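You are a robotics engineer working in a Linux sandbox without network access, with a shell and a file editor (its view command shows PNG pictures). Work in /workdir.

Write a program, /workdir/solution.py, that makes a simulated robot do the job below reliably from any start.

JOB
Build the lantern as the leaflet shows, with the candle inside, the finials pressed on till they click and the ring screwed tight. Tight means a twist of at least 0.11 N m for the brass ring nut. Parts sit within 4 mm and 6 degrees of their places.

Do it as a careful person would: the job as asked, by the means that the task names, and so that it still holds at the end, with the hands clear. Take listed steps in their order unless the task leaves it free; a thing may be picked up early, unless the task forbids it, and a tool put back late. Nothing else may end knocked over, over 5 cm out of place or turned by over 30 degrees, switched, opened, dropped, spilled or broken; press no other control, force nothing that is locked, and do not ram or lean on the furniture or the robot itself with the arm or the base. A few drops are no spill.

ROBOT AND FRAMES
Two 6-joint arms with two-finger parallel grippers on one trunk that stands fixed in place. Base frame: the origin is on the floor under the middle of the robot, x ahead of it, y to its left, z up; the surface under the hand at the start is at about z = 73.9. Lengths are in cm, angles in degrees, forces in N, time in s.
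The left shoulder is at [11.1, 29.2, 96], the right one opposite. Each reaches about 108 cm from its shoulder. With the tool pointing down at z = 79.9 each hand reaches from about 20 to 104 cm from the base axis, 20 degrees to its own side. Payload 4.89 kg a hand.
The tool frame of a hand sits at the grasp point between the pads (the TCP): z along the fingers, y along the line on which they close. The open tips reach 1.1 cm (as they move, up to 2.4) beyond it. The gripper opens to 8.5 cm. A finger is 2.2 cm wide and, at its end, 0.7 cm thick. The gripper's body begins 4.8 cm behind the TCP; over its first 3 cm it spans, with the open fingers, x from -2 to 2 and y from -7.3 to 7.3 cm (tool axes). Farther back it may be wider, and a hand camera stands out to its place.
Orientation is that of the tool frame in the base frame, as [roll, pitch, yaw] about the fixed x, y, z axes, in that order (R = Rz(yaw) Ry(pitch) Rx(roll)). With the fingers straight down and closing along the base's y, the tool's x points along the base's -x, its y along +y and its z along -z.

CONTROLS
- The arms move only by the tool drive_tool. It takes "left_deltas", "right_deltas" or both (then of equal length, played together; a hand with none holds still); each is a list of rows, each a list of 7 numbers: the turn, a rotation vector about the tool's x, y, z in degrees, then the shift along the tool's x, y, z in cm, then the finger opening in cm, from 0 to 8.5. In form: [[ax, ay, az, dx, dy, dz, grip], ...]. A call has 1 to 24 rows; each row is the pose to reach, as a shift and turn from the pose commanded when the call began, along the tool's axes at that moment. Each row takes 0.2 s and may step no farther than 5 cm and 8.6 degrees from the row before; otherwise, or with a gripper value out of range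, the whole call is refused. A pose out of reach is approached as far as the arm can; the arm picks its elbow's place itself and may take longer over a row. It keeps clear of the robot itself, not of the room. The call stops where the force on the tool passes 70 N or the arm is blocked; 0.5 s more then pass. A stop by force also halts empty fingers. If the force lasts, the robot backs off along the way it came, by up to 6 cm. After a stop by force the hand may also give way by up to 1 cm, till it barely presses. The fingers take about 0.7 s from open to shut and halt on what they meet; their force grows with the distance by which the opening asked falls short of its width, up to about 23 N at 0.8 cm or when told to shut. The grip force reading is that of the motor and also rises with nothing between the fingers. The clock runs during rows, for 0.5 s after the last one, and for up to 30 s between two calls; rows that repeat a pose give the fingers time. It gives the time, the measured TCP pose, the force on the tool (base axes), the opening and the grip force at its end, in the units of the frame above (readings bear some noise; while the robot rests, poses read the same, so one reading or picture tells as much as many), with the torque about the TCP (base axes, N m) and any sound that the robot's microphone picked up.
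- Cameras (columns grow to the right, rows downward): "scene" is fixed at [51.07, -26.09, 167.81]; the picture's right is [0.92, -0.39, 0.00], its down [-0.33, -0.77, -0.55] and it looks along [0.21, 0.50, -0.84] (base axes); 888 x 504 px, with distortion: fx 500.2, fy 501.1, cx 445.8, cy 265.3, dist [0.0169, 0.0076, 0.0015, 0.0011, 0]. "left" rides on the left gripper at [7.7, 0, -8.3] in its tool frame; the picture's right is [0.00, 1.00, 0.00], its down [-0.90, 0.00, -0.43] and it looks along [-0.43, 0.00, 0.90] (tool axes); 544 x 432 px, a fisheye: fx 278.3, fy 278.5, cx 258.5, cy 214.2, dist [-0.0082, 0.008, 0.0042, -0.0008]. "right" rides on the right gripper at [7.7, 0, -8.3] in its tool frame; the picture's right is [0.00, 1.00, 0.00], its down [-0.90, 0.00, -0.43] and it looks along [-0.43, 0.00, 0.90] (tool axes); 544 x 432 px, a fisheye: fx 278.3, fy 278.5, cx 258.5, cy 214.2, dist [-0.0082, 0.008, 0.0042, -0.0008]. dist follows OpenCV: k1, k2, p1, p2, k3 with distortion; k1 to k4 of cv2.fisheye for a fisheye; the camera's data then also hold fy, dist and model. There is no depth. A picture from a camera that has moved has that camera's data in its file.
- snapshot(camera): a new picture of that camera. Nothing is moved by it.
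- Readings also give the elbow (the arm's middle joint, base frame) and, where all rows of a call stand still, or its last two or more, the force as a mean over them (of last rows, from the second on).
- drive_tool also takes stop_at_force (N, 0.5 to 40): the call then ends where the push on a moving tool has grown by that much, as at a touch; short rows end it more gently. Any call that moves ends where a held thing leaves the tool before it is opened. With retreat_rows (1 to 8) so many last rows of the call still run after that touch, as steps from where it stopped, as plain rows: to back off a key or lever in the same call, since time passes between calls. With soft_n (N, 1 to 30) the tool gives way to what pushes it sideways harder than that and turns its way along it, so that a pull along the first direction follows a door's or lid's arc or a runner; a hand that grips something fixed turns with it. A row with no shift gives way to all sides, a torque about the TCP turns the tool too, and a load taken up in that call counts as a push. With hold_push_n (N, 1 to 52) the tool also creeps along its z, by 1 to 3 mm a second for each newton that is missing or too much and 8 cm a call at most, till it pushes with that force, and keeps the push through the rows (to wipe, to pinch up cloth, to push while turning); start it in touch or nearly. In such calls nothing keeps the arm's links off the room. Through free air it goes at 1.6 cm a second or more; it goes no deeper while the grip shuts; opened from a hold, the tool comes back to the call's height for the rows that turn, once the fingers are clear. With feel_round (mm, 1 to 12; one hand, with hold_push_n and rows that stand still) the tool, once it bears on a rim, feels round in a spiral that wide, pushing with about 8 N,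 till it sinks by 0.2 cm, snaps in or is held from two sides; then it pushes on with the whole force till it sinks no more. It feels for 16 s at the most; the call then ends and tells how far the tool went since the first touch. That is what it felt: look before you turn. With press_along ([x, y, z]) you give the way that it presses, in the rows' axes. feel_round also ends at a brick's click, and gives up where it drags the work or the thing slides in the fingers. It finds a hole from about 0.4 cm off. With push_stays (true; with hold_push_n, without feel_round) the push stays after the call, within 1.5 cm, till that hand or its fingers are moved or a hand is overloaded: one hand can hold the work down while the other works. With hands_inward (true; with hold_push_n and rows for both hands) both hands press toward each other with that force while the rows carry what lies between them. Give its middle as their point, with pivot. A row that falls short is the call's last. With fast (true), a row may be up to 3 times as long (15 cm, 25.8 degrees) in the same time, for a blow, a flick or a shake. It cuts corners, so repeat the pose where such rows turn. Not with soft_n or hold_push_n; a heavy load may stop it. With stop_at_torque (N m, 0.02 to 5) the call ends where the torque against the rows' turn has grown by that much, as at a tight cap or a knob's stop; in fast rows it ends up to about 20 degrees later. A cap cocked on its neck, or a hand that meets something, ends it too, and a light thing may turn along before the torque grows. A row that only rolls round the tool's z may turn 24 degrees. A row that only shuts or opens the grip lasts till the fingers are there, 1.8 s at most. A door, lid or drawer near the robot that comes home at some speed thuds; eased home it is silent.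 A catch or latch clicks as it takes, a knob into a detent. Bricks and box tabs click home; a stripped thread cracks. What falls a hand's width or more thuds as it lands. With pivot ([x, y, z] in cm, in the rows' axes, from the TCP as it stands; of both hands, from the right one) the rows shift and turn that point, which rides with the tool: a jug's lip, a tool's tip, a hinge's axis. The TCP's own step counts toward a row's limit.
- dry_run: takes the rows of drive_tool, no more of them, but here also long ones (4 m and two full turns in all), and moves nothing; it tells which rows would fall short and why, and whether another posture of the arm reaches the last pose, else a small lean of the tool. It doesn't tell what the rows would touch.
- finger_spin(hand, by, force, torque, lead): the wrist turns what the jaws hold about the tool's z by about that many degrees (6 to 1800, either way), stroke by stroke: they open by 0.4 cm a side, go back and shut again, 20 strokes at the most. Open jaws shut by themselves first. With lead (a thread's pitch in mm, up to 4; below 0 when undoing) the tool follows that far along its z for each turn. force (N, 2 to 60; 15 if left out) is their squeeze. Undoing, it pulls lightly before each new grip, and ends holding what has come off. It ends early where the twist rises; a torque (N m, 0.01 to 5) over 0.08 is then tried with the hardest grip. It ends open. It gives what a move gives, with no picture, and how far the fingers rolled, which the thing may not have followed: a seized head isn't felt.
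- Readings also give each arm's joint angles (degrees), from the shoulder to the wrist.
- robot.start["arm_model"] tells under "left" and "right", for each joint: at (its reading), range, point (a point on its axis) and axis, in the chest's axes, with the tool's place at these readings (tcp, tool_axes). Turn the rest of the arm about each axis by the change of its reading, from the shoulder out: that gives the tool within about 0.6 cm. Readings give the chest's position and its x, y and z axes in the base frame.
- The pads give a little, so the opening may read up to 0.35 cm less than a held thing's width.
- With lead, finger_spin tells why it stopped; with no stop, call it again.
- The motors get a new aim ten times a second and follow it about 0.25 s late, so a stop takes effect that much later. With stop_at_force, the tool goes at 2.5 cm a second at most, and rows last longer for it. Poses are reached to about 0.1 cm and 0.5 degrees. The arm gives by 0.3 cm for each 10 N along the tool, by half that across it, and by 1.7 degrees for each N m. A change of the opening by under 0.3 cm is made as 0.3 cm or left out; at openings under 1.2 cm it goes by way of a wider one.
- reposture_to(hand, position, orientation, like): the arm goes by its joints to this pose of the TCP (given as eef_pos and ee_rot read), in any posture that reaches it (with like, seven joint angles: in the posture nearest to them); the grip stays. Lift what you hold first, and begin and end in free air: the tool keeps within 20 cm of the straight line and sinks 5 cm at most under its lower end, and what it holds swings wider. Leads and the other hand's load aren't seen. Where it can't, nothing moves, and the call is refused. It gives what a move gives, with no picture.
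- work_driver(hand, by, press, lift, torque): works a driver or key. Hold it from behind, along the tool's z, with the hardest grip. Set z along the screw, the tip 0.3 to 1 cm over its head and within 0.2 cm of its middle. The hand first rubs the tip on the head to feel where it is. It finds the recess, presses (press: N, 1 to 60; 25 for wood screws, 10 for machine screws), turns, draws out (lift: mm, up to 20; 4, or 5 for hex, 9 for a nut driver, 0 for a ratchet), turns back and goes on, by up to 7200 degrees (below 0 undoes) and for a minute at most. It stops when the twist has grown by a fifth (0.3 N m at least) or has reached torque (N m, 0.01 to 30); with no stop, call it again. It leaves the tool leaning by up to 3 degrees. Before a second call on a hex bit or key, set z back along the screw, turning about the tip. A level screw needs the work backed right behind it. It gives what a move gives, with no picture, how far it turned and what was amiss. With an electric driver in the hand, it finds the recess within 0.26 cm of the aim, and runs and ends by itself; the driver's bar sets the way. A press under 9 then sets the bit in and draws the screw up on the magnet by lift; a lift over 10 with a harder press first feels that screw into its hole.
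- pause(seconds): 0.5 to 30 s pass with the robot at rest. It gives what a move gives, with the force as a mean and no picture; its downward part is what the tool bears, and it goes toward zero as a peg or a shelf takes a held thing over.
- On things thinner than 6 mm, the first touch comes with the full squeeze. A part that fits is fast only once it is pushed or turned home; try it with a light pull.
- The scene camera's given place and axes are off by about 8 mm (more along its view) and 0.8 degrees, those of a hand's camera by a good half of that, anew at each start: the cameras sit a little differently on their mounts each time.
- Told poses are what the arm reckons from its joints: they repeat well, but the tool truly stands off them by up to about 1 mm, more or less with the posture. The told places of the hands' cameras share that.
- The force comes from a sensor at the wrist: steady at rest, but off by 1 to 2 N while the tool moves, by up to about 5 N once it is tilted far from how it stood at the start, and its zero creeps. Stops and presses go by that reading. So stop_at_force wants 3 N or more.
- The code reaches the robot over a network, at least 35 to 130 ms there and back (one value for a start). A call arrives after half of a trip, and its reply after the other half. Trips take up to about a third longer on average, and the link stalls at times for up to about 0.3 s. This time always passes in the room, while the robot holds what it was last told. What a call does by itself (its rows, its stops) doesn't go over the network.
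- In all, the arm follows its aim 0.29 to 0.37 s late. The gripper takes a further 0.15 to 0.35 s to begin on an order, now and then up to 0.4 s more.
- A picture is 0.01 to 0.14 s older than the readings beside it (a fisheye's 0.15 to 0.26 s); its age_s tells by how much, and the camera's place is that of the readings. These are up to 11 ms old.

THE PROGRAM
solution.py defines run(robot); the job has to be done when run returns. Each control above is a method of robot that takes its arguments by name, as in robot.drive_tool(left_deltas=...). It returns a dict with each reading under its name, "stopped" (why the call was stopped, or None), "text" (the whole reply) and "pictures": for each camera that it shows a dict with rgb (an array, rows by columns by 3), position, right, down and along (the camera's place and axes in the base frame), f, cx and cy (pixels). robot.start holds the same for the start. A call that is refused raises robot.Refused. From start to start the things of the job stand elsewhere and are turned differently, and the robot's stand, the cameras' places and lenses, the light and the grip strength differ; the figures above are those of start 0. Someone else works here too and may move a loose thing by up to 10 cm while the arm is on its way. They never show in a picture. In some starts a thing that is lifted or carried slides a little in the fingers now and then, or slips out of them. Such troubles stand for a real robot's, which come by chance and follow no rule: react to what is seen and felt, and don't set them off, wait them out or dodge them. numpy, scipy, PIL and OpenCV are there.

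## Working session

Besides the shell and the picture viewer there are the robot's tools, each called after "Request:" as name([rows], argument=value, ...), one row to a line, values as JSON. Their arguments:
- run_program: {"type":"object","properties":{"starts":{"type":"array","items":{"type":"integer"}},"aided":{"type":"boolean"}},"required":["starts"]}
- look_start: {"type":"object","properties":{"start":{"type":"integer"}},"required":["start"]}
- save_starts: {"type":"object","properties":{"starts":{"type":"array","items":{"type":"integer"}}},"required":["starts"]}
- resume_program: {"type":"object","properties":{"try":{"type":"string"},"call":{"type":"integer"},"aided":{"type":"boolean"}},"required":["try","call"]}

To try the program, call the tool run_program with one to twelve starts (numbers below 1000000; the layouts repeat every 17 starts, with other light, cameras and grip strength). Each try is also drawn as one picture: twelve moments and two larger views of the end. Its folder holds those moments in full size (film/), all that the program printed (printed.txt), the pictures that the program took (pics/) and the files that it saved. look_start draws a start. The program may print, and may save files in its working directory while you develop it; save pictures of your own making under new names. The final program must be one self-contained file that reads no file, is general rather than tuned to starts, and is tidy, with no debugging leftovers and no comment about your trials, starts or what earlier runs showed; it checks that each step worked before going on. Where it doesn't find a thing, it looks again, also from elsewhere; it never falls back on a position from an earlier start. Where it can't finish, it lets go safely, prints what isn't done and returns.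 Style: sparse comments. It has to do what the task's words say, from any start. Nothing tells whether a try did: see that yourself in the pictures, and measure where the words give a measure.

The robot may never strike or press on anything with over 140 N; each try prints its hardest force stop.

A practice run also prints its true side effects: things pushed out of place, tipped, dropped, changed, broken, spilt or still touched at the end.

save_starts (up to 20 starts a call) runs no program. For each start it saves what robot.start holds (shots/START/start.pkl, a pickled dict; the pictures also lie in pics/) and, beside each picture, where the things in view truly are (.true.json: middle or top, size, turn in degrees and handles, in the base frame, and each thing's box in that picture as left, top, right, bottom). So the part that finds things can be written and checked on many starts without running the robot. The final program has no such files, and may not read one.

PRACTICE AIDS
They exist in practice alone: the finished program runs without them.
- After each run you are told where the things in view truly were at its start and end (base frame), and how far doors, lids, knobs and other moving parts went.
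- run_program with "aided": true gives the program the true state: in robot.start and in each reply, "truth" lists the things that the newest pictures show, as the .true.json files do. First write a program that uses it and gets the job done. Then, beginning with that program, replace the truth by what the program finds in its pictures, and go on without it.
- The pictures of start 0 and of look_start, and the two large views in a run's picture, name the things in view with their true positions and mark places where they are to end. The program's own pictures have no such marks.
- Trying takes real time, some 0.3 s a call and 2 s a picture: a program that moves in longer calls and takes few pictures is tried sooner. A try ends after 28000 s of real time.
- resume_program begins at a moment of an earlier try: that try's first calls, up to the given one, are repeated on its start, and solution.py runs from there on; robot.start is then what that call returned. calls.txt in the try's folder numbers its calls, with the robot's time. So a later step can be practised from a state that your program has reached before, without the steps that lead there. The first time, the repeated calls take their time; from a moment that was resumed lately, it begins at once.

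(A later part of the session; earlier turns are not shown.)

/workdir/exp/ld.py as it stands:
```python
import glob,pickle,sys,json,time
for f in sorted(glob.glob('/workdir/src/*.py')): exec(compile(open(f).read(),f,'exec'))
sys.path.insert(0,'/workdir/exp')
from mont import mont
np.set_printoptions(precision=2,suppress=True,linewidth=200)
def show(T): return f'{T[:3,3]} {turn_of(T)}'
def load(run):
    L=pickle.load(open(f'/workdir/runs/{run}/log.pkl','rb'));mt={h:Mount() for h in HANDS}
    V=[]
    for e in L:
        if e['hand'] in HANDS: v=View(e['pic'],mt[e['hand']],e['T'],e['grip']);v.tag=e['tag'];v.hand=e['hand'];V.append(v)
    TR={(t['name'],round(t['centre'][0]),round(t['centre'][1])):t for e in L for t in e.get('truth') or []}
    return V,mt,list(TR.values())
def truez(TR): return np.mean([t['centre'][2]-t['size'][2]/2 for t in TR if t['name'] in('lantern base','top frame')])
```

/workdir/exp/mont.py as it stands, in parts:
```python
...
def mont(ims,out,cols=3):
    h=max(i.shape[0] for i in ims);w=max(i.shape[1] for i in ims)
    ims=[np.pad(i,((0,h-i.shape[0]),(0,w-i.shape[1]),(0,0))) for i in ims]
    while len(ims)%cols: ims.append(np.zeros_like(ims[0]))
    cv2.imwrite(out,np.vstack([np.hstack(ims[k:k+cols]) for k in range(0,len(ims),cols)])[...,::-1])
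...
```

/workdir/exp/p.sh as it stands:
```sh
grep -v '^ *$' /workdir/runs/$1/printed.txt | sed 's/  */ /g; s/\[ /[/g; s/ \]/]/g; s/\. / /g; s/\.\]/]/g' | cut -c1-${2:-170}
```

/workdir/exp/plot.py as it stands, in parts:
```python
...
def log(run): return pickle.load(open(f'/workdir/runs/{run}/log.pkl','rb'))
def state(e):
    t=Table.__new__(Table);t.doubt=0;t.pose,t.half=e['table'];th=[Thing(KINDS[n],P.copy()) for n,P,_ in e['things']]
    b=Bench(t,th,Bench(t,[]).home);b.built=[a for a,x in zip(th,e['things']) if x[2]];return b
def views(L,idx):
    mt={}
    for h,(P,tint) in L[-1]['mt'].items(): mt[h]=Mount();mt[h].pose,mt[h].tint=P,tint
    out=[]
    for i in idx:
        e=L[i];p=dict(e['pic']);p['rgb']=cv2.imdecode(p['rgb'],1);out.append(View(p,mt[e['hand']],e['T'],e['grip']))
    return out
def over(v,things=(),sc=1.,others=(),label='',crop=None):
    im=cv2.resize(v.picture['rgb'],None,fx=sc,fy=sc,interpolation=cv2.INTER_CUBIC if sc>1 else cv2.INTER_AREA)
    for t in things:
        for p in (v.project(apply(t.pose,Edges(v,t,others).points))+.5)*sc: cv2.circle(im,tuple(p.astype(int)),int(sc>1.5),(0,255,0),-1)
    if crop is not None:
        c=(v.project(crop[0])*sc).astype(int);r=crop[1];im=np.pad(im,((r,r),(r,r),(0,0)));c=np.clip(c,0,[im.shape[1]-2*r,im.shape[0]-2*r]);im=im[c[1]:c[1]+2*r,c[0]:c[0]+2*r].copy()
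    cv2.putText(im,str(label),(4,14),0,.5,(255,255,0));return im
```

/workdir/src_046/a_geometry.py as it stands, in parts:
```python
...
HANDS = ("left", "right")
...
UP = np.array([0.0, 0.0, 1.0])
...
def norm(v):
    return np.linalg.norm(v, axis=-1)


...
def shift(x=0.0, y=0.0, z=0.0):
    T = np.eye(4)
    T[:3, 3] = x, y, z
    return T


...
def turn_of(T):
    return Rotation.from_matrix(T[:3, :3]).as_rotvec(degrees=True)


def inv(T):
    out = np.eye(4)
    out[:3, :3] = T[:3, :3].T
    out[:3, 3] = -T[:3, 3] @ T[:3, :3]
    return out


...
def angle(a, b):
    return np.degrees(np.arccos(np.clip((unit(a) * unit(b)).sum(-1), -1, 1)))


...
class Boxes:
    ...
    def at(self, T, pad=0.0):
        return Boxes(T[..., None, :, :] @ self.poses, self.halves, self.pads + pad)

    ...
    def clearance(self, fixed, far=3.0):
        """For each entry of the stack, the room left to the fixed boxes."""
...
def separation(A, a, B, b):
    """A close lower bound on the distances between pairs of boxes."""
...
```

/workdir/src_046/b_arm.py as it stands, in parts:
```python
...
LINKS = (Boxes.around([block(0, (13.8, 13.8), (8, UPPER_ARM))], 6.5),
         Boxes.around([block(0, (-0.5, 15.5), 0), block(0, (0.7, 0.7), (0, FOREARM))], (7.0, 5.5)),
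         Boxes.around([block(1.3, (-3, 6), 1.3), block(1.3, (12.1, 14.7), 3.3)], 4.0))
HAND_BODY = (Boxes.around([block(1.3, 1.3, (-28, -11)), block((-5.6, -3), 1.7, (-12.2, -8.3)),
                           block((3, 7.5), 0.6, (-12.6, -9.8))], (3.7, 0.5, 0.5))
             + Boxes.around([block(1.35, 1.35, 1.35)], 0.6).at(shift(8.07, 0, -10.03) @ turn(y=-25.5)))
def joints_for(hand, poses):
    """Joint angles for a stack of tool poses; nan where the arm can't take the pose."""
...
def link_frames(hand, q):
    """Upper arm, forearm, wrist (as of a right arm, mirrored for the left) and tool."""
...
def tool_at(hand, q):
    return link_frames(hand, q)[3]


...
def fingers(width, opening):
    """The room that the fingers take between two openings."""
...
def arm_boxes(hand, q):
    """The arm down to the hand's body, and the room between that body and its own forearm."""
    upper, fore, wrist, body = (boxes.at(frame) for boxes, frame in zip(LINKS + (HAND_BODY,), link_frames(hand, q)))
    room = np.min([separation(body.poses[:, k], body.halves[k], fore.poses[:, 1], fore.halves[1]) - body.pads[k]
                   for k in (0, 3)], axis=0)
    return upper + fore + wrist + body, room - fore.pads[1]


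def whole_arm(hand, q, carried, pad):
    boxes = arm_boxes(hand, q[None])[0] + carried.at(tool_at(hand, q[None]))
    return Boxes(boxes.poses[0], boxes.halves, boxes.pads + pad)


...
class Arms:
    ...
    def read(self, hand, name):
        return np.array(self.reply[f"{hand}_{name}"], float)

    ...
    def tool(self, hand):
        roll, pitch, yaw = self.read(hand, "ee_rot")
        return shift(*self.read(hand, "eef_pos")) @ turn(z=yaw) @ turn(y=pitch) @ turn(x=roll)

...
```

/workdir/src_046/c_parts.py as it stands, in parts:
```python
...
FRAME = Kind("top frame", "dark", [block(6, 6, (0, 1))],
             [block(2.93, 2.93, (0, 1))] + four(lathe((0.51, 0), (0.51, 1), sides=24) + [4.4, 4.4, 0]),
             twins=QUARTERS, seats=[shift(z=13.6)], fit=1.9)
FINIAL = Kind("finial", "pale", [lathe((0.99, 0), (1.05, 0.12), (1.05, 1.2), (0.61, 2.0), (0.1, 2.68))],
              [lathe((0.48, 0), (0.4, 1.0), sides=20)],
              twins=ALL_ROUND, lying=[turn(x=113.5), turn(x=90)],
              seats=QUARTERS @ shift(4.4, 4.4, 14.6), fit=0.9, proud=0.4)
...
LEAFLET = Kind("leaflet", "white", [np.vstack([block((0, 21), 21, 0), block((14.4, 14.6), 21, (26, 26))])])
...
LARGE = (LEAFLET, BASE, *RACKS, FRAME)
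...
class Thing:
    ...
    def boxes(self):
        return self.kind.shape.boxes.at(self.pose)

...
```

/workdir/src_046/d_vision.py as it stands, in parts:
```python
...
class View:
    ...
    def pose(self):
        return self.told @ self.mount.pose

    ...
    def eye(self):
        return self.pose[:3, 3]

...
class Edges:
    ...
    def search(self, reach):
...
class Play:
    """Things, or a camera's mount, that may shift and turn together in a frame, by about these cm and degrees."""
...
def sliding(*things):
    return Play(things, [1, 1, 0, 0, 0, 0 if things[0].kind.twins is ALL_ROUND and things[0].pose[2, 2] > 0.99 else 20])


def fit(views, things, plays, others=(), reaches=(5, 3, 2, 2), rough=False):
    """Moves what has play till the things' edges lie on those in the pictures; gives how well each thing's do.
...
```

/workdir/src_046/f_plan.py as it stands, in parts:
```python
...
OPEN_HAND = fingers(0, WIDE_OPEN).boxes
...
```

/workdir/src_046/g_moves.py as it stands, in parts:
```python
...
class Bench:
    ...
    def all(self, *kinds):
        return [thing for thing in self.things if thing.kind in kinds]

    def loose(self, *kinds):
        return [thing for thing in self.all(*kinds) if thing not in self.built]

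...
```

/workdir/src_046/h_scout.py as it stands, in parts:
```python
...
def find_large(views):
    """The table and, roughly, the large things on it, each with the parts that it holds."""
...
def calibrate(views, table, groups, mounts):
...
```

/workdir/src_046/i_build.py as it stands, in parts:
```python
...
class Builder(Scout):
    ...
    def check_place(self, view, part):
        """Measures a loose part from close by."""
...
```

View /workdir/v/a.png

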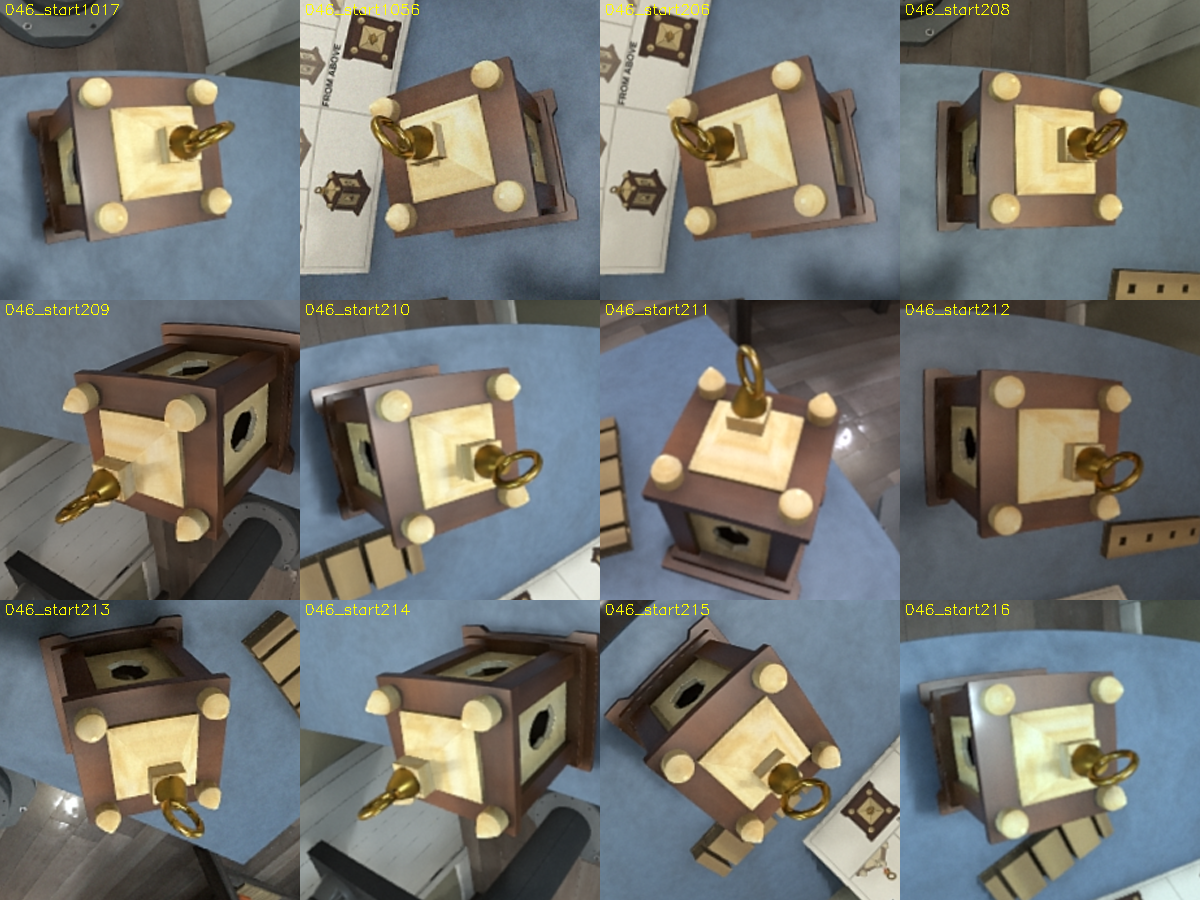

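```bash
cd /workdir && cat exp/m.sh; sh exp/m.sh 046_start215 "16 17 18 19 20 21 22 23 24" 12 | cut -c1-150 | grep -v "^  *c[0-9]* *\(jaws\|follow\|rise\)" | head -90
```

```text
# run, move number(s) (1-based), max lines
sh /workdir/exp/p.sh $1 ${4:-120} | awk -v n=" $2 " '/^MOVE/{c++} index(n," "c" ")' | grep -v " rate " | sed 's/at_forc/f/; s/ M-\?0\.[0-9]*//; s/d\[[-0-9.]* [-0-9.]* \([-0-9.]*\)\]/d\1/; s/ F\[.*\] w[0-9.]* *//; s/ STOP/!/; s/^ *c[0-9]* / ~/' | tr '\n' '|' | sed 's/| lantern/ L/g; s/| ~/ /g; s/| felt/ felt/g; s/| place/ place/g' | tr '|' '\n' | head -${3:-30}
MOVE t619.2 c276 finial left cost 16.3 lean 48/48 [74 71 74]->[69 20 75] relay
 #62 place [-0.12 -0.08 -0] 5.4 [0.62]
 replan
MOVE t630.1 c279 finial left cost 18.2 lean 36/36 [74 71 74]->[68 21 75] relay
 #63 place [0.23 0.12 0] 2.3 [0.63] f4! d0.42 z76.41
MOVE t659.2 c291 finial right cost 8.2 lean 41/72 [67 20 74]->[70 5 88] 
 #64 place [-0.22 -1.13 -0] 41.2 [0.65]
 replan
MOVE t668.5 c294 finial right cost 8.2 lean 41/72 [67 19 74]->[70 5 88] 
 #65 place [-0.32 0.25 -0] 0.1 [0.62]
Setback: the fingers missed the finial.
SEARCHED 701.1 70 missing []
```

```bash
cd /workdir && awk '/^MOVE/{c++} c>=19 && c<=25' runs/046_start215/printed.txt | grep -v " rate \|follow\|^$" | cut -c1-110 | grep "MOVE\|place\|Setback\|jaws\|w[012]\.\|SEARCH" | head -50
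```

```text
MOVE t668.5 c294 finial right cost 8.2 lean 41/72 [67. 19. 74.]->[70.  5. 88.] 
  #65  place [-0.32  0.25 -0.  ] 0.1 [0.62]
Setback: the fingers missed the finial.
SEARCHED 701.1 70 missing []
MOVE t701.1 c311 finial left cost 8.3 lean 42/72 [68. 20. 74.]->[70.  5. 88.] 
  #70  place [-0.34 -0.3  -0.  ] 4.6 [0.7]
Setback: the fingers missed the finial.
SEARCHED 733.3 75 missing []
MOVE t733.3 c328 finial right cost 11.2 lean 42/72 [69. 21. 74.]->[70.  4. 88.] 
  #75  place [-0.53 -0.18 -0.  ] 6.6 [0.67]
  #76  place [-0.1   0.03 -0.  ] 1.1 [0.65]
Setback: the fingers missed the finial.
SEARCHED 773.1 81 missing []
MOVE t773.1 c347 finial left cost 11.8 lean 42/72 [70. 20. 74.]->[70.  4. 88.] 
  #81  place [-0.41 -0.04 -0.  ] 3.2 [0.67]
Setback: a part slipped out of the fingers.
SEARCHED 805.2 86 missing []
MOVE t805.2 c364 finial right cost 14.2 lean 41/72 [71. 20. 74.]->[70.  4. 88.] 
  #86  place [-0.59  0.1  -0.  ] 3.1 [0.63]
  #87  place [-0.02  0.04 -0.  ] 0.6 [0.66]
Setback: the fingers missed the finial.
SEARCHED 847.5 92 missing []
MOVE t847.5 c384 finial left cost 14.6 lean 41/72 [72. 19. 74.]->[70.  4. 88.] 
  #92  place [-0.41  0.13 -0.  ] 0.1 [0.69]
Setback: a part slipped out of the fingers.
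SEARCHED 874.5 97 missing []
MOVE t874.5 c398 finial left cost 14.3 lean 41/72 [75. 18. 74.]->[70.  4. 88.] 
  #97  place [-0.43 -0.   -0.  ] 3.0 [0.67]
   c409 at_forc4 STOP d[-0.03  0.    0.87] z90.76 F[-4.  2.  3.] M0.35 w2.05 
   c418 at_forc5 STOP d[-0.01  0.01  0.48] z93.16 F[0. 0. 2.] M0.02 w0.0 
   c419 push_n15  d[ 0.11 -0.05 -0.15] z93.01 F[-1.  0. 12.] M0.0 w0.0 snap
```

```bash
cd /workdir && cat > /tmp/t.py <<'E'
exec(open('/workdir/exp/plot.py').read())
L=log('046_start215');ims=[]
for i in (65,70,75,81,86,92,97):
    v,=views(L,[i]);
    p0=min(state(L[i]).loose(FINIAL),key=lambda t:norm(t.centre-v.tool[:3,3]))
    b=state(L[i]);p=min(b.loose(FINIAL),key=lambda t:norm(t.centre-v.tool[:3,3]))
    s=Builder.__new__(Builder);s.bench=b;s.check_place(v,p)
    print(i,p0.centre,p0.pose[:3,2],p.centre,p.pose[:3,2],b.table.height)
    ims+=[over(v,[p0],3,label=i,crop=(p.centre,100)),over(v,[p],3,crop=(p.centre,100))]
    for w in views(L,[i-1,i-2,i-3,i-4]): ims.append(over(w,[p0],5,crop=(p0.centre,100)))
mont(ims,'v/a.png',6)
E
python /tmp/t.py; sed -n '/^class Spot/,/^class Chart/p' src/e_chart.py
```

```text
65 [67.17 18.72 74.4 ] [-0.89 -0.24 -0.4 ] [66.86 18.97 74.4 ] [-0.88 -0.24 -0.4 ] 73.4972606480406
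70 [68.14 19.8  74.4 ] [-0.65 -0.64 -0.4 ] [67.8  19.49 74.4 ] [-0.7  -0.59 -0.4 ] 73.4972606480406
75 [69.48 20.6  74.4 ] [-0.78 -0.48 -0.4 ] [68.94 20.42 74.4 ] [-0.83 -0.39 -0.4 ] 73.4972606480406
81 [70.27 19.95 74.4 ] [-0.92  0.   -0.4 ] [69.86 19.91 74.4 ] [-0.92  0.05 -0.4 ] 73.4972606480406
86 [70.9  19.87 74.4 ] [-0.91 -0.07 -0.4 ] [70.31 19.97 74.4 ] [-0.92 -0.02 -0.4 ] 73.4972606480406
92 [71.78 18.78 74.4 ] [-0.88  0.24 -0.4 ] [71.37 18.91 74.4 ] [-0.88  0.24 -0.4 ] 73.4972606480406
97 [74.93 18.46 74.4 ] [-0.92 -0.04 -0.4 ] [74.51 18.46 74.4 ] [-0.92  0.01 -0.4 ] 73.4972606480406
class Spot:
    """The best views of a place, to try guesses at what stands there."""

    def __init__(self, views, place, others):
        def worth(view):
            hidden = any(other.hides(view.eye, place[None])[0] for other in others)
            return norm(view.eye - place) + angle(view.eye - place, UP) / 2 + 100 * hidden

        self.views = sorted((view for view in views if view.shows(view.project(place + block(1.5, 1.5, 0))).any()),
                            key=worth)[:6]
        self.others, self.free = list(others), [view.open_area & ~view.silhouette(others) for view in self.views]

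    def shows_gone(self, thing):
        """Whether the table shows where the thing should be."""
        drawn = [cv2.erode(view.silhouette([thing]), None) & view.open_area for view in self.views]
        bare = sum((mask & view.bare).sum() for mask, view in zip(drawn, self.views))
        return bare > 0.15 * sum(map(np.sum, drawn)) + 10

    def rate(self, thing, play, reaches=(6, 4, 3, 2, 2)):
        """Fits a guess and tells how well its edges and its silhouette suit."""
        edges, = fit(self.views, [thing], [play], self.others, reaches)
        return 0 if self.shows_gone(thing) else 0.7 * edges + 0.3 * self.judge(thing)

    def settle(self, thing):
        fit(self.views, [thing], [sliding(thing)], self.others, (10, 8, 5, 4), rough=True)
        return self.rate(thing, sliding(thing), (5, 4, 3, 2))

    def identify(self, chart, window, kinds):
        """The likeliest thing that rests in a window of the chart, and how well it suits."""
        found = [(0, None)]
        for kind in kinds:
            for rest in range(len(kind.rests)):
                if guesses := chart.guesses(kind, rest, window)[:6]:
                    thing = max(guesses, key=self.judge)
                    fit(self.views, [thing], [sliding(thing)], self.others, (5, 3), rough=True)
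                    found.append((self.judge(thing) - 0.05 * thing.upset, thing))
        return max(found, key=lambda pair: pair[0])

    def judge(self, thing):
        """How well its silhouette covers what is not table there, less for a wrong hue."""
        both, either, colours = 0, 1, [np.ones((1, 3))]
        for view, free in zip(self.views, self.free):
            drawn, rim = view.silhouette([thing]), 2 * int(view.picture["f"] / norm(view.eye - thing.centre)) + 1
            seen = cv2.dilate(drawn, np.ones((rim, rim), np.uint8)) & free & ~view.bare
            both += cv2.countNonZero(seen & drawn)
            either += cv2.countNonZero(seen | drawn & free) + 1
            colours.append(view.balanced[cv2.erode(seen & drawn, np.ones((2, 2), np.uint8)) > 0])
        colours = np.vstack(colours) + 0.002
        hue = np.median(np.log(colours[:, :2] / colours[:, 1:]), axis=0)
        return both / either - 0.4 * max(norm(hue - HUES[thing.kind.colour]) - 0.2, 0) + self.bore_sign(thing)

    def bore_sign(self, thing):
        """How much darker than its rim a finial's bore is, where it should show."""
        probes, total, weights = apply(thing.pose, lathe((0.15, 0), (0.75, 0), sides=8)), 0, 0.5
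        for view in self.views if thing.kind is FINIAL else ():
            pixels = view.project(probes)
            bore, rim = np.median(np.log(sample(view.balanced, pixels)[:, 0] + 0.003).reshape(2, -1), axis=1)
            facing = np.clip((angle(view.eye - thing.centre, thing.pose[:3, 2]) - 110) / 20, 0, 1)
            weight = view.shows(pixels).all() * facing
            total, weights = total + weight * np.clip(rim - bore - 0.4, -0.4, 0.6), weights + weight
        return total / weights


class Chart:
```

View /workdir/v/a.png

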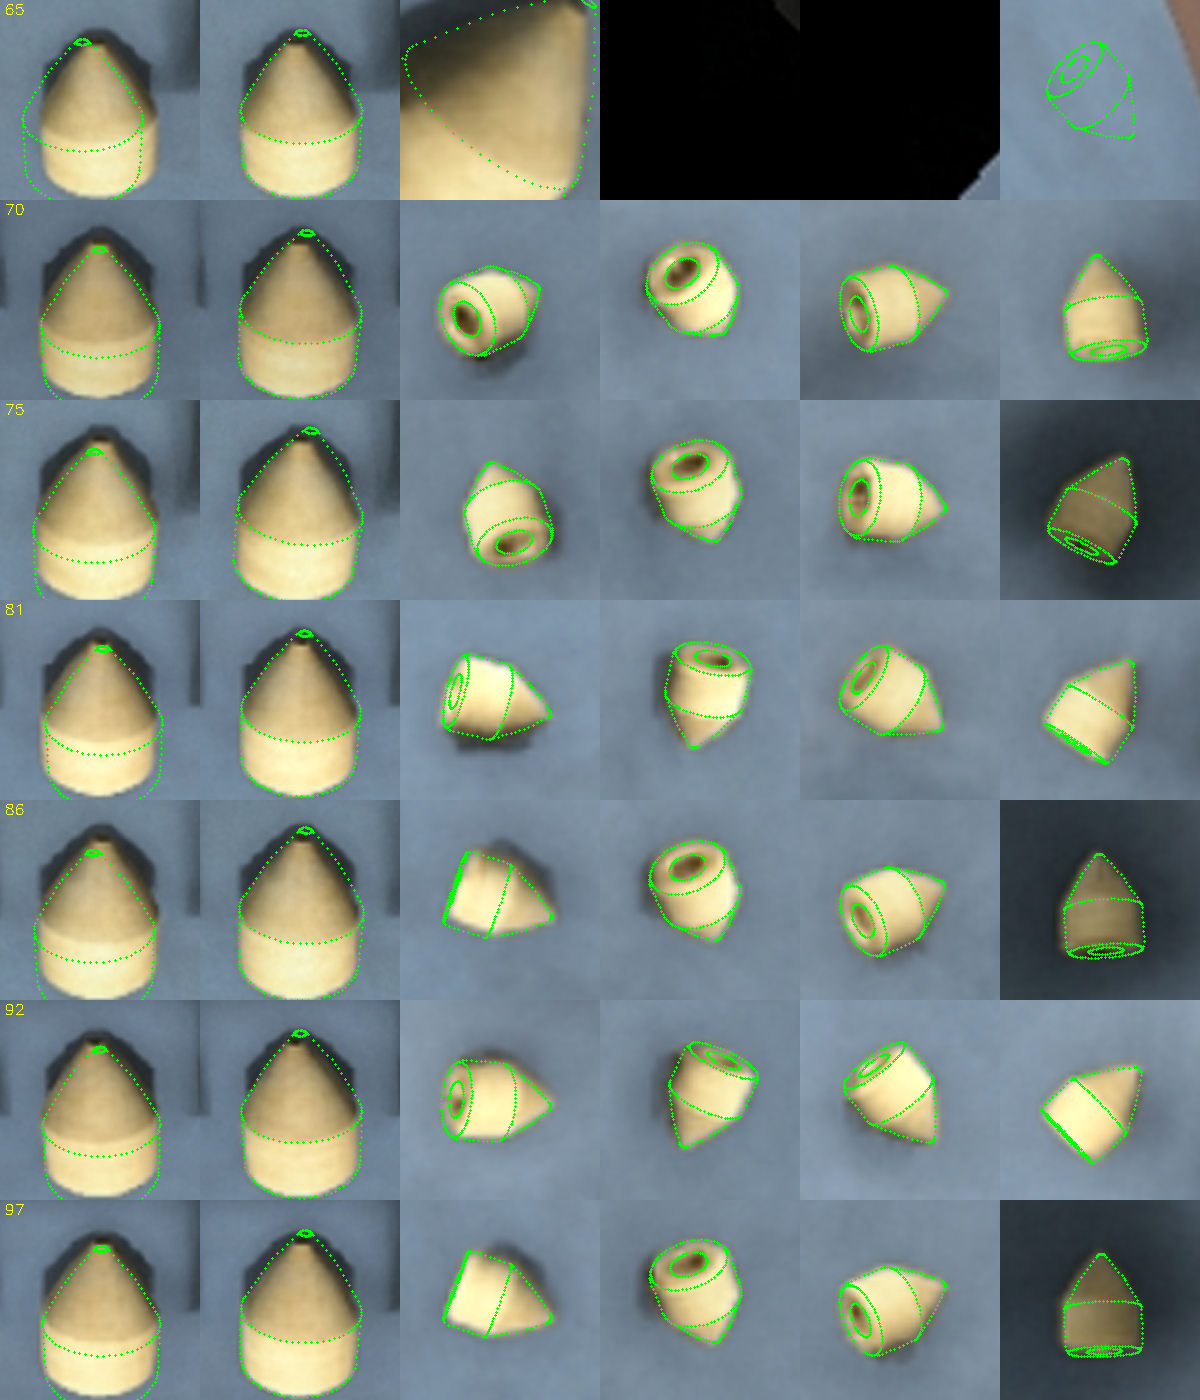

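```bash
cd /workdir && ls runs/046_start215 runs/046_start215/film | head -30 | tr '\n' ' '; cat > exp/t58.py <<'E'
exec(open('/workdir/exp/plot.py').read())
TRUE={'044_start43':73.67,'044_start45':74.98,'044_start200':73.82,'044_start201':73.92,'044_start202':73.84,'044_start203':73.78,'044_start204':74.06,'044_start205':73.22,'044_start207':73.32,
'046_start206':73.18,'046_start208':74.46,'046_start209':73.86,'046_start210':73.82,'046_start211':73.14,'046_start212':74.2,'046_start213':73.2,'046_start214':73.44,'046_start215':73.2,'046_start216':74.38,'046_start1056':74.28,'046_start1017':73.06}
if sys.argv[0].endswith('t58.py'):
  for r,z in TRUE.items():
    L=log(r);print(r,round(L[-1]['table'][0][2,3]-z,2),*[L[-1]['mt'][h][0][:3,3] for h in HANDS],[int(angle(e['pic']['along'],-UP)) for e in L[8:16]])
E
python exp/t58.py
```

```text
runs/046_start215: calls.txt film film.png log.pkl pics printed.txt solution.py  runs/046_start215/film: 00_0s.png 01_35s.png 02_63s.png 03_151s.png 04_224s.png 05_287s.png 06_405s.png 07_508s.png 08_708s.png 09_967s.png 10_1075s.png 11_1221s.png 044_start43 -0.02 [-0.01  0.09  0.42] [ 0.2  -0.1   0.67] [25, 25, 39, 25, 25, 25, 4, 38]
044_start45 0.08 [ 0.05  0.66 -0.38] [-0.04  0.29  0.23] [25, 25, 25, 39, 25, 25, 25, 38]
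044_start200 0.0 [ 0.01 -0.14  0.55] [-0.28  0.69 -0.43] [25, 25, 25, 39, 25, 25, 39, 25]
044_start201 -0.03 [-0.21 -0.2  -0.56] [ 0.47 -0.01 -0.47] [25, 25, 25, 38, 25, 25, 25, 39]
044_start202 -0.04 [0.27 0.07 0.95] [ 0.16 -0.   -0.73] [25, 25, 25, 39, 25, 25, 25, 39]
044_start203 0.02 [ 0.01 -0.34 -0.82] [0.11 0.22 0.82] [25, 25, 25, 39, 25, 25, 39, 39]
044_start204 -0.04 [-0.12 -0.14 -0.47] [ 0.38 -0.18 -0.7 ] [40, 25, 25, 39, 25, 25, 25, 38]
044_start205 -0.05 [0. 0. 0.] [ 0.52 -0.   -0.47] [25, 25, 39, 38, 27, 25, 4, 4]
044_start207 0.05 [ 0.06 -0.05 -0.71] [-0.04 -0.04  0.41] [25, 39, 39, 25, 25, 25, 25, 39]
046_start206 0.1 [-0.18 -0.32  0.15] [-0.41 -0.34  0.41] [25, 25, 25, 39, 25, 25, 39, 38]
046_start208 0.09 [-0.21  0.37 -0.28] [-0.01  0.31 -1.05] [25, 25, 25, 39, 25, 25, 25, 39]
046_start209 -0.18 [0.68 0.08 0.21] [-0.62  0.12  0.78] [25, 25, 38, 25, 25, 25, 25, 39]
046_start210 0.1 [ 0.14  0.12 -0.65] [0.04 0.24 0.21] [25, 25, 25, 39, 39, 25, 39, 38]
046_start211 0.03 [-0.21 -0.17  0.93] [0.35 0.37 0.14] [25, 25, 38, 25, 25, 25, 25, 39]
046_start212 -0.02 [0.28 0.56 0.16] [-0.07 -0.5   0.13] [25, 25, 25, 39, 25, 25, 25, 39]
046_start213 -0.06 [-0.17  0.31 -0.62] [0.62 0.49 0.31] [25, 25, 39, 25, 25, 25, 39, 37]
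046_start214 0.01 [-0.06 -0.16 -0.21] [-0.3  -0.05 -0.22] [38, 39, 39, 39, 25, 25, 39, 38]
046_start215 0.3 [ 0.33  0.3  -0.34] [ 0.08  0.24 -0.04] [25, 25, 25, 39, 25, 25, 25, 39]
046_start216 0.08 [-0.27 -0.39 -0.95] [0.6 0.2 0.1] [25, 25, 25, 39, 25, 25, 25, 39]
046_start1056 -0.03 [ 0.43  0.44 -0.16] [0.12 0.09 0.12] [39, 39, 25, 25, 25, 25, 39, 39]
046_start1017 0.07 [ 0.18  0.05 -0.56] [0.14 0.78 0.03] [25, 25, 38, 25, 25, 25, 25, 39]
```

```bash
cd /workdir && cat > exp/t59.py <<'E'
exec(open('/workdir/exp/t58.py').read())
import multiprocessing as mp
def one(r):
    z=TRUE[r];L=log(r);n=next(i for i,e in enumerate(L) if e['things']);V=views(L,range(n))
    M=list({v.mount:1 for v in V})
    for m in M: m.pose=np.eye(4)
    table,groups=find_large(V);things=calibrate(V,table,groups,M);out=[table.height-z]
    marks=[t for t in things if t.kind is not LEAFLET]
    for k in range(3):
        plays=[sliding(*g) for g in groups]+[Play([m],[0.6]*6,np.eye(4)) for m in M]+[Play(things+[table],[0,0,2,0,0,0],np.eye(4))]
        mer=fit(V,marks,plays,things,(3,2,2,2));out.append(table.height-z)
    return f'{r} {n} {np.array(out)} {np.array([m for m,t in zip(mer,marks) if t.kind in LARGE])}'
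with mp.Pool(2) as p: print('\n'.join(p.map(one,TRUE,1)))
E
time OMP_NUM_THREADS=1 python exp/t59.py
```

```text
044_start43 16 [-0.02 -0.03 -0.03 -0.03] [0.95 0.93 0.9  0.95]
044_start45 16 [0.08 0.08 0.08 0.08] [0.87 0.9  0.91 0.97]
044_start200 16 [0. 0. 0. 0.] [0.94 0.96 0.93 0.94]
044_start201 16 [-0.03 -0.03 -0.03 -0.03] [0.91 0.96 0.94 0.97]
044_start202 16 [-0.04 -0.04 -0.04 -0.04] [0.88 0.98 0.9  0.95]
044_start203 16 [0.02 0.02 0.02 0.02] [0.94 0.98 0.9  0.95]
044_start204 16 [-0.04 -0.04 -0.04 -0.04] [0.93 0.85 0.85 0.96]
044_start205 12 [-0.05 -0.05 -0.05 -0.05] [0.94 0.98 0.94 0.96]
044_start207 16 [0.05 0.05 0.05 0.05] [0.93 0.8  0.92 0.95]
046_start206 16 [0.1 0.1 0.1 0.1] [0.95 0.92 0.93 0.94]
046_start208 16 [0.09 0.09 0.09 0.09] [0.87 0.96 0.91 0.95]
046_start209 16 [-0.18 -0.18 -0.18 -0.18] [0.94 0.97 0.9  0.95]
046_start210 16 [0.1 0.1 0.1 0.1] [0.88 0.95 0.93 0.96]
046_start211 16 [0.03 0.03 0.03 0.03] [0.93 0.96 0.92 0.95]
046_start212 16 [-0.02 -0.02 -0.02 -0.02] [0.93 0.97 0.84 0.93]
046_start213 16 [-0.06 -0.06 -0.06 -0.06] [0.91 0.95 0.9  0.94]
046_start214 16 [0.01 0.01 0.01 0.01] [0.92 0.91 0.88 0.93]
046_start215 16 [0.3 0.3 0.3 0.3] [0.89 0.88 0.94 0.97]
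046_start216 16 [0.08 0.09 0.09 0.09] [0.93 0.96 0.91 0.94]
046_start1056 16 [-0.03 -0.03 -0.03 -0.03] [0.96 0.84 0.95 0.96]
046_start1017 16 [0.07 0.07 0.07 0.07] [0.92 0.95 0.91 0.96]
real	2m22.323s
user	4m22.142s
sys	0m1.726s
```

```bash
cd /workdir && cat > exp/t60.py <<'E'
exec(open('/workdir/exp/t58.py').read())
import multiprocessing as mp,re
def one(r):
    z=TRUE[r];L=log(r);n=next(i for i,e in enumerate(L) if e['things'])
    t=open(f'runs/{r}/printed.txt').read();m=int(re.search(r'#(\d+)',t[t.index('MOVE'):]).group(1))
    V=views(L,range(m));M=list({v.mount:1 for v in V})
    b=state(L[m]);table=b.table;out=[table.height-z]
    groups=b.groups()+[b.all(FRAME)];marks=sum(groups,[]);things=b.things
    for k in range(2):
        plays=[sliding(*g) for g in groups]+[Play([m],[0.6]*6,np.eye(4)) for m in M]+[Play(things+[table],[0,0,2,0,0,0],np.eye(4))]
        mer=fit(V,marks,plays,things,(4,3,2,2));out.append(table.height-z)
    pz=[float(x) for x in re.findall(r'at_forc5 STOP.* z([\d.]+) ',t)]
    return f'{r} {np.array(out)} {[int(angle(v.tool[:3,2],-UP)) for v in V[n:]]} touch {np.array(pz)-z-20.1}'
with mp.Pool(2) as p: print('\n'.join(p.map(one,TRUE,1)))
E
time OMP_NUM_THREADS=1 python exp/t60.py
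```

```text
044_start43 [-0.02 -0.03 -0.03] [29] touch [-0.27 -0.24 -0.24 -0.22]
044_start45 [0.08 0.08 0.08] [14] touch [-0.22 -0.24 -0.22 -0.23]
044_start200 [0. 0. 0.] [15, 29] touch [-0.27 -0.27 -0.28 -0.27]
044_start201 [-0.03 -0.01 -0.01] [14, 14, 15, 44, 30] touch [-0.23 -0.25 -0.24 -0.24]
044_start202 [-0.04 -0.04 -0.04] [] touch [-0.23 -0.27 -0.23 -0.26]
044_start203 [0.02 0.02 0.02] [] touch [-0.25 -0.24 -0.27 -0.26]
044_start204 [-0.04  0.    0.  ] [14, 30, 29, 30, 29] touch [-0.28 -0.26 -0.27 -0.27]
044_start205 [-0.05 -0.06 -0.06] [29] touch [-0.29 -0.28 -0.3  -0.28]
044_start207 [0.05 0.05 0.05] [] touch [-0.26 -0.28 -0.24 -0.27]
046_start206 [0.1  0.09 0.09] [29] touch [-0.27 -0.21 -0.19 -0.21]
046_start208 [0.09 0.06 0.06] [29, 30] touch [-0.29 -0.3  -0.27 -0.27]
046_start209 [-0.18 -0.15 -0.15] [29, 29] touch [-0.27 -0.26 -0.27 -0.29]
046_start210 [0.1 0.1 0.1] [] touch [-0.23 -0.27 -0.22 -0.23]
046_start211 [0.03 0.03 0.03] [29, 30, 30, 45] touch [-0.2  -0.21 -0.24 -0.26]
046_start212 [-0.02 -0.02 -0.02] [30, 29, 29] touch [-0.28 -0.25 -0.3  -0.25]
046_start213 [-0.06 -0.05 -0.05] [] touch [-0.26 -0.15 -0.15 -0.16]
046_start214 [0.01 0.   0.  ] [] touch [-0.28 -0.3  -0.27 -0.27]
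046_start215 [0.3  0.26 0.26] [14, 30] touch [-0.11 -0.12 -0.14 -0.14]
046_start216 [0.08 0.09 0.09] [] touch [-0.27 -0.2  -0.2  -0.22]
046_start1056 [-0.03 -0.03 -0.03] [] touch [-0.29 -0.32 -0.31 -0.33]
046_start1017 [0.07 0.01 0.01] [15, 14, 15, 45, 30, 30, 29] touch [-0.26 -0.26 -0.25 -0.24]
real	0m43.701s
user	1m18.620s
sys	0m0.767s
```

```bash
cd /workdir && cat > /tmp/t.py <<'E'
exec(open('/workdir/exp/t58.py').read())
for r in ('046_start215','046_start209'):
    z=TRUE[r];L=log(r);n=next(i for i,e in enumerate(L) if e['things'])
    V=views(L,range(n));M=list({v.mount:1 for v in V});b=state(L[n]);e=z-b.table.height
    groups=b.groups()+[b.all(FRAME)];marks=sum(groups,[]);old=[m.pose for m in M];o=[g[0].pose for g in groups]
    for t in b.things: t.pose=shift(z=e)@t.pose
    fit(V,marks,[sliding(*g) for g in groups]+[Play([m],[2]*6,np.eye(4)) for m in M],b.things,(5,4,3,2,2,2))
    print(r,round(e,2),[((m.pose@inv(p))[:3,3]/e,turn_of(m.pose@inv(p))) for m,p in zip(M,old)],[(g[0].pose-p)[:2,3] for g,p in zip(groups,o)])
E
python /tmp/t.py; grep -n "fell short" -B6 -A3 runs/046_start209/printed.txt | grep -v " rate " | cut -c1-170 | head -30; grep -n "push_n1[04]" runs/046_start211/printed.txt | awk '{print $2,$3,$(NF-1)}' | tail -48 | sed 's/push_n//' | tr '\n' ';'; grep -n "missed" -B4 runs/046_start216/printed.txt | cut -c1-150
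```

```text
046_start215 -0.3 [(array([ 0.02,  0.5 , -0.94]), array([-0.03,  0.01,  0.02])), (array([ 0.01,  0.55, -0.82]), array([-0.06, -0.  , -0.02]))] [array([-0.02, -0.01]), array([-0.02,  0.03]), array([ 0.01, -0.01]), array([ 0.01, -0.01])]
046_start209 0.18 [(array([-0.1 ,  0.37, -0.82]), array([ 0.01, -0.  ,  0.01])), (array([ 0.05,  0.31, -0.79]), array([-0.04, -0.03,  0.02]))] [array([-0.01, -0.02]), array([-0.04, -0.04]), array([-0.01, -0.01]), array([ 0.01, -0.01])]
148-  lantern [-0.02 -0.03  0.05] 0.1 0.96 0.77
149-  #70  seated True [0.83] [-0.07 -0.12 -0.15] 0.2
150-
151-MOVE t768.5 c343 ring nut left cost 10.9 lean 36/65 [69. 35. 74.]->[75.  6. 75.] relay
152-  #71  place [-0.07 -0.19  0.  ] 3.0 [0.62]
153-   c354 at_forc4 STOP d[-0.01  0.02  1.75] z75.88 F[ 1. -1.  0.] M0.21 w2.28 
154:Setback: the left arm fell short.
155:Setback: the left arm fell short.
156-  ident ring nut [74.7  5.6 76. ] 1.0 0.69
157-  ident ring nut [74.6  5.6 76. ] 1.0 0.63
158-SEARCHED 862.7 85 missing []
c370 10,at_torq0.07 M0.02;c375 10,at_torq0.07 M0.03;c380 10,at_torq0.07 M-0.02;c381 14 M0.03;c382 14 M0.03;c383 14 M0.02;c384 14 M0.01;c385 14 M0.02;c386 14 M0.03;c387 14 M0.02;c388 14 M0.03;c389 14 M0.03;c390 14 M0.03;c391 14 M0.04;c392 14 M0.02;c393 14 M0.02;c394 14 M0.01;c395 14 M0.02;c396 14 M0.02;c397 14 M0.02;c398 14 M0.02;c399 14 M0.03;c400 14 M0.01;c401 14 M0.02;c402 14 M0.04;c403 14 M0.02;c404 14 M0.02;c405 14 M0.0;c410 10,at_torq0.07 M0.02;c415 10,at_torq0.07 M0.03;c420 10,at_torq0.07 M0.03;c425 10,at_torq0.07 M0.02;c430 10,at_torq0.07 M0.03;c435 10,at_torq0.07 M0.04;c440 10,at_torq0.07 M0.02;c445 10,at_torq0.07 M0.03;c450 10,at_torq0.07 M-0.11;c451 14 M0.1;c452 14 M0.17;c453 14 M0.16;c454 14 M0.17;c455 14 M0.17;c456 14 M0.17;c457 14 M0.18;c458 14 M0.21;c459 14 M0.23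;79-  #45  seated True [0.78] [ 0.06 -0.04 -0.07] 0.9
80-
81-MOVE t467.4 c200 top frame left cost 4.6 lean 0/0 [71. 55. 75.]->[74. -9. 88.] 
82-  #46  place [ 0.03  0.07 -0.  ] 0.1 [0.88]
83:Setback: the fingers missed the top frame.
```

```bash
cd /workdir && sed -n 84,92p runs/046_start216/printed.txt | grep -v " rate " | cut -c1-150; sed -n 353,362p runs/046_start209/calls.txt | cut -c1-100 | tr '\n' ';'; cp solution.py /tmp/sol_keep.py; cat > solution.py <<'E'
def run(robot):
    print(robot.start["text"][:1500])
E
```

```text
  ident top frame [77.9 53.9 75. ] 1.0 0.83
SEARCHED 499.0 51 missing []

MOVE t499.0 c217 top frame left cost 6.9 lean 24/24 [78. 54. 75.]->[74. -9. 88.] 
  #51  place [ 0.02 -0.03 -0.  ] 0.2 [0.82]
  #52  grip [0.04 0.   0.03][0.1 0.1 0.2] [0.85]
  lantern [ 0.03 -0.02 -0.  ] 0.2 0.9 0.0
   c228 at_forc4 STOP d[ 0.01 -0.04  0.32] z90.81 F[ 0. -1. -0.] M0.02 w3.08 
  #53  seated True [0.87] [ 0.01 -0.02 -0.02] 0.5
353 792.4 s drive_tool;354 795.9 s drive_tool;355 797.6 s drive_tool;356 799.9 s drive_tool;357 800.9 s drive_tool;358 806.0 s drive_tool;359 808.5 s drive_tool;360 810.3 s drive_tool;361 810.3 s snapshot;362 813.9 s drive_tool;
```

Request:
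resume_program(try="046_start209", call=356)

```text
start 209: the program ran to its end; ended at 800 s after 0 calls; force stops 0; side effects: none; picture: runs/047_start209/film.png
truly, at the start (base frame, cm): lantern base middle [90.3, 11.9, 75.1], turned -91.0 degrees; grooved post middle [94.6, 47.5, 81.6], turned -107.0 degrees; lantern panel middle [93.4, -11.4, 80.0], turned 6.0 degrees; grooved post middle [93.0, 42.2, 81.6], turned 73.0 degrees; lantern panel middle [93.8, -16.0, 80.0], turned 6.0 degrees; grooved post middle [91.4, 36.8, 81.6], turned -17.0 degrees; lantern panel middle [94.3, -20.5, 80.0], turned 6.0 degrees; grooved post middle [89.8, 31.4, 81.6], turned 163.0 degrees; lantern panel middle [94.7, -25.1, 80.0], turned 6.0 degrees; battery candle middle [86.3, 0.0, 76.7], turned 166.0 degrees; top frame middle [72.5, 2.2, 74.4], turned 21.0 degrees; lantern roof middle [80.6, -21.6, 76.9], turned 13.0 degrees; pointed finial middle [72.2, 14.9, 74.7], turned 148.0 degrees; pointed finial middle [75.3, 44.1, 74.7], turned 22.0 degrees; pointed finial middle [83.6, 40.7, 74.7], turned 25.0 degrees; pointed finial middle [81.5, 22.6, 74.7], turned 137.0 degrees
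truly, at the end (base frame, cm): lantern base middle [75.0, -16.2, 75.1], turned -89.0 degrees; grooved post middle [79.3, -11.7, 82.2], turned -179.0 degrees; lantern panel middle [70.7, -16.3, 81.8], turned 91.0 degrees; grooved post middle [70.7, -20.7, 82.2], turned 0.0 degrees; lantern panel middle [75.0, -11.8, 81.8], turned 1.0 degrees; grooved post middle [70.6, -11.9, 82.2], turned -89.0 degrees; lantern panel middle [79.4, -16.2, 81.8], turned 91.0 degrees; grooved post middle [79.5, -20.5, 82.2], turned 91.0 degrees; lantern panel middle [75.2, -20.6, 81.8], turned 1.0 degrees; battery candle middle [75.1, -16.2, 77.7], turned 2.0 degrees; top frame middle [75.1, -16.2, 88.0], turned 91.0 degrees; lantern roof middle [75.0, -16.3, 90.7], turned 91.0 degrees; pointed finial middle [79.5, -20.6, 89.8], turned -121.0 degrees; pointed finial middle [70.7, -20.7, 89.8], turned 81.0 degrees; pointed finial middle [70.6, -11.8, 89.8], turned 96.0 degrees; pointed finial middle [79.3, -11.7, 89.8], turned 115.0 degrees
time_s: 799.9
left_eef_pos: [73.59, 4.62, 80.97]
left_ee_rot: [-179.3, -64.5, 44.8]
left_wrist_force: [1.3, -0.7, -0.8]
left_torque: [0.1, -0.02, 0.12]
left_grip_width: 4.49
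left_grip_force: 0.2
left_joint angles: [35.0, 60.6, 0.0, 76.4, 156.0, 152.9, -111.4]
left_elbow: [35.91, 20.19, 116.82]
left hand out of reach, approached as far as the arm can: row 8 (row 8: the arm would meet the robot's body; short by 0.8 cm and 0.0 degrees)
right_eef_pos: [48.02, -39.47, 106.57]
right_ee_rot: [179.7, -0.3, 165.2]
right_wrist_force: [-0.7, 0.7, 0.8]
right_torque: [-0.08, -0.1, -0.01]
right_grip_width: 4.39
right_grip_force: 0.1
right_joint angles: [-15.3, -11.7, 0.0, 111.7, 99.7, 89.7, -0.5]
right_elbow: [-2.1, -39.01, 137.6]
left joints allow a turn about the tool's z of: [10.0, -150.0]
chest position: [0.0, 0.01, 95.98]
chest axes: [[1.0, 0.0, 0.0], [0.0, 1.0, 0.0], [0.0, 0.0, 1.0]]
```

```bash
cd /workdir && cp /tmp/sol_keep.py solution.py; cat > /tmp/t.py <<'E'
exec(open('/workdir/exp/plot.py').read())
def own(hand,q):
    upper, fore, wrist, body = (boxes.at(frame) for boxes, frame in zip(LINKS + (HAND_BODY+fingers(4.4,4.4).boxes,), link_frames(hand, q)))
    return np.array([separation(body.poses[:, k], body.halves[k], fore.poses[:, 1], fore.halves[1]) - body.pads[k]-fore.pads[1] for k in (0,1,2,3,4,11,12)]).T
q=np.array([[35, 60.6, 76.4, 156, 152.9, -111.4]]);T=tool_at('left',q)[0]
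Q=joints_for('left',np.array([shift(z=z)@T for z in (-5,-2,0,1)]));print(Q);print(own('left',Q))
print(arm_boxes('left',Q)[0].clearance(whole_arm('right',np.array([-15.3,-11.7,111.7,99.7,89.7,0]),OPEN_HAND,0),30.))
A=[]
for f in sorted(glob.glob('runs/04[046]_start*/log.pkl')):
    for e in pickle.load(open(f,'rb')):
        q=joints_for(e['hand'],e['T'])
        if np.isfinite(q).all(): A.append([*q,*own(e['hand'],q[None])[0]])
A=np.array(A)
for k in range(4): print(k);print(A[A[:,6+k].argsort()[:4]].round(1))
print(A[(-A[:,4]).argsort()[:8]].round(1))
E
python /tmp/t.py
```

```text
[[  35.     65.83   74.57  159.4   152.9  -111.4 ]
 [  35.     62.66   75.78  157.43  152.9  -111.4 ]
 [  35.     60.6    76.4   156.    152.9  -111.4 ]
 [  35.     59.59   76.66  155.25  152.9  -111.4 ]]
[[0.93 4.84 4.9  5.42 2.93 7.43 0.09]
 [0.93 4.84 4.9  5.42 2.93 7.43 0.09]
 [0.93 4.84 4.9  5.42 2.93 7.43 0.09]
 [0.93 4.84 4.9  5.42 2.93 7.43 0.09]]
[22.84 21.2  20.26 19.78]
0
[[  30.2   36.7  110.9  199.6  151.3 -145.1    0.8    3.1    6.7    8.7    2.8    7.1    0.4]
 [  29.9   41.1  111.3  204.8  149.9 -146.2    1.     3.2    6.8    8.6    3.     7.3    0.6]
 [  43.6   61.6   65.5  180.   149.4 -147.1    1.     3.2    7.     9.1    3.1    7.3    0.7]
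 [ -25.1   52.2   87.2  193.6  148.8 -148.4    1.1    3.2    7.1    9.2    3.2    0.8    7.4]]
1
[[   7.2   42.4   88.3  113.2  132.5  114.5    2.8    2.6   10.6   14.2    7.     6.9    8.4]
 [  13.1   46.5   77.2  140.   132.6  126.9    3.     2.6   10.8   14.6    7.6    7.6    8. ]
 [   7.2   41.6   88.5  113.2  131.9  114.6    2.9    2.7   10.7   14.3    7.1    7.     8.5]
 [  40.    55.3   82.3  211.8  141.1 -168.6    1.8    2.8    8.5   11.2    4.5    7.9    2.9]]
2
[[ 40.3  43.2  85.9 147.9 131.6 -26.7   3.   10.8   1.4   0.5   7.4   7.4   8.4]
 [  7.1  29.2  94.3 116.4 134.5 -80.1   2.5   9.5   2.7   2.2   5.9   8.5   5.1]
 [-23.1  54.7  60.9 100.3 123.  -63.    3.8  11.9   2.8   2.2   8.9   9.8   8.9]
 [ -1.9  40.7  64.3 106.4 120.  -62.1   4.1  12.4   3.2   2.7   9.6  10.3   9.6]]
3
[[ 40.3  43.2  85.9 147.9 131.6 -26.7   3.   10.8   1.4   0.5   7.4   7.4   8.4]
 [-23.1  54.7  60.9 100.3 123.  -63.    3.8  11.9   2.8   2.2   8.9   9.8   8.9]
 [  7.1  29.2  94.3 116.4 134.5 -80.1   2.5   9.5   2.7   2.2   5.9   8.5   5.1]
 [ -1.9  40.7  64.3 106.4 120.  -62.1   4.1  12.4   3.2   2.7   9.6  10.3   9.6]]
[[  30.2   36.7  110.9  199.6  151.3 -145.1    0.8    3.1    6.7    8.7    2.8    7.1    0.4]
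 [  29.9   41.1  111.3  204.8  149.9 -146.2    1.     3.2    6.8    8.6    3.     7.3    0.6]
 [  43.6   61.6   65.5  180.   149.4 -147.1    1.     3.2    7.     9.1    3.1    7.3    0.7]
 [  43.5   58.3   66.   176.9  149.2 -144.9    1.1    3.4    6.9    8.9    3.1    7.4    0.6]
 [ -25.1   52.2   87.2  193.6  148.8 -148.4    1.1    3.2    7.1    9.2    3.2    0.8    7.4]
 [  44.    64.6   51.   169.5  148.7 -148.3    1.1    3.2    7.1    9.2    3.2    7.4    0.8]
 [  42.8   64.8   50.6  170.   148.4 -148.2    1.1    3.3    7.1    9.2    3.2    7.5    0.8]
 [ -25.4   50.6   88.6  193.2  148.3 -148.2    1.1    3.3    7.1    9.2    3.3    0.8    7.5]]
```

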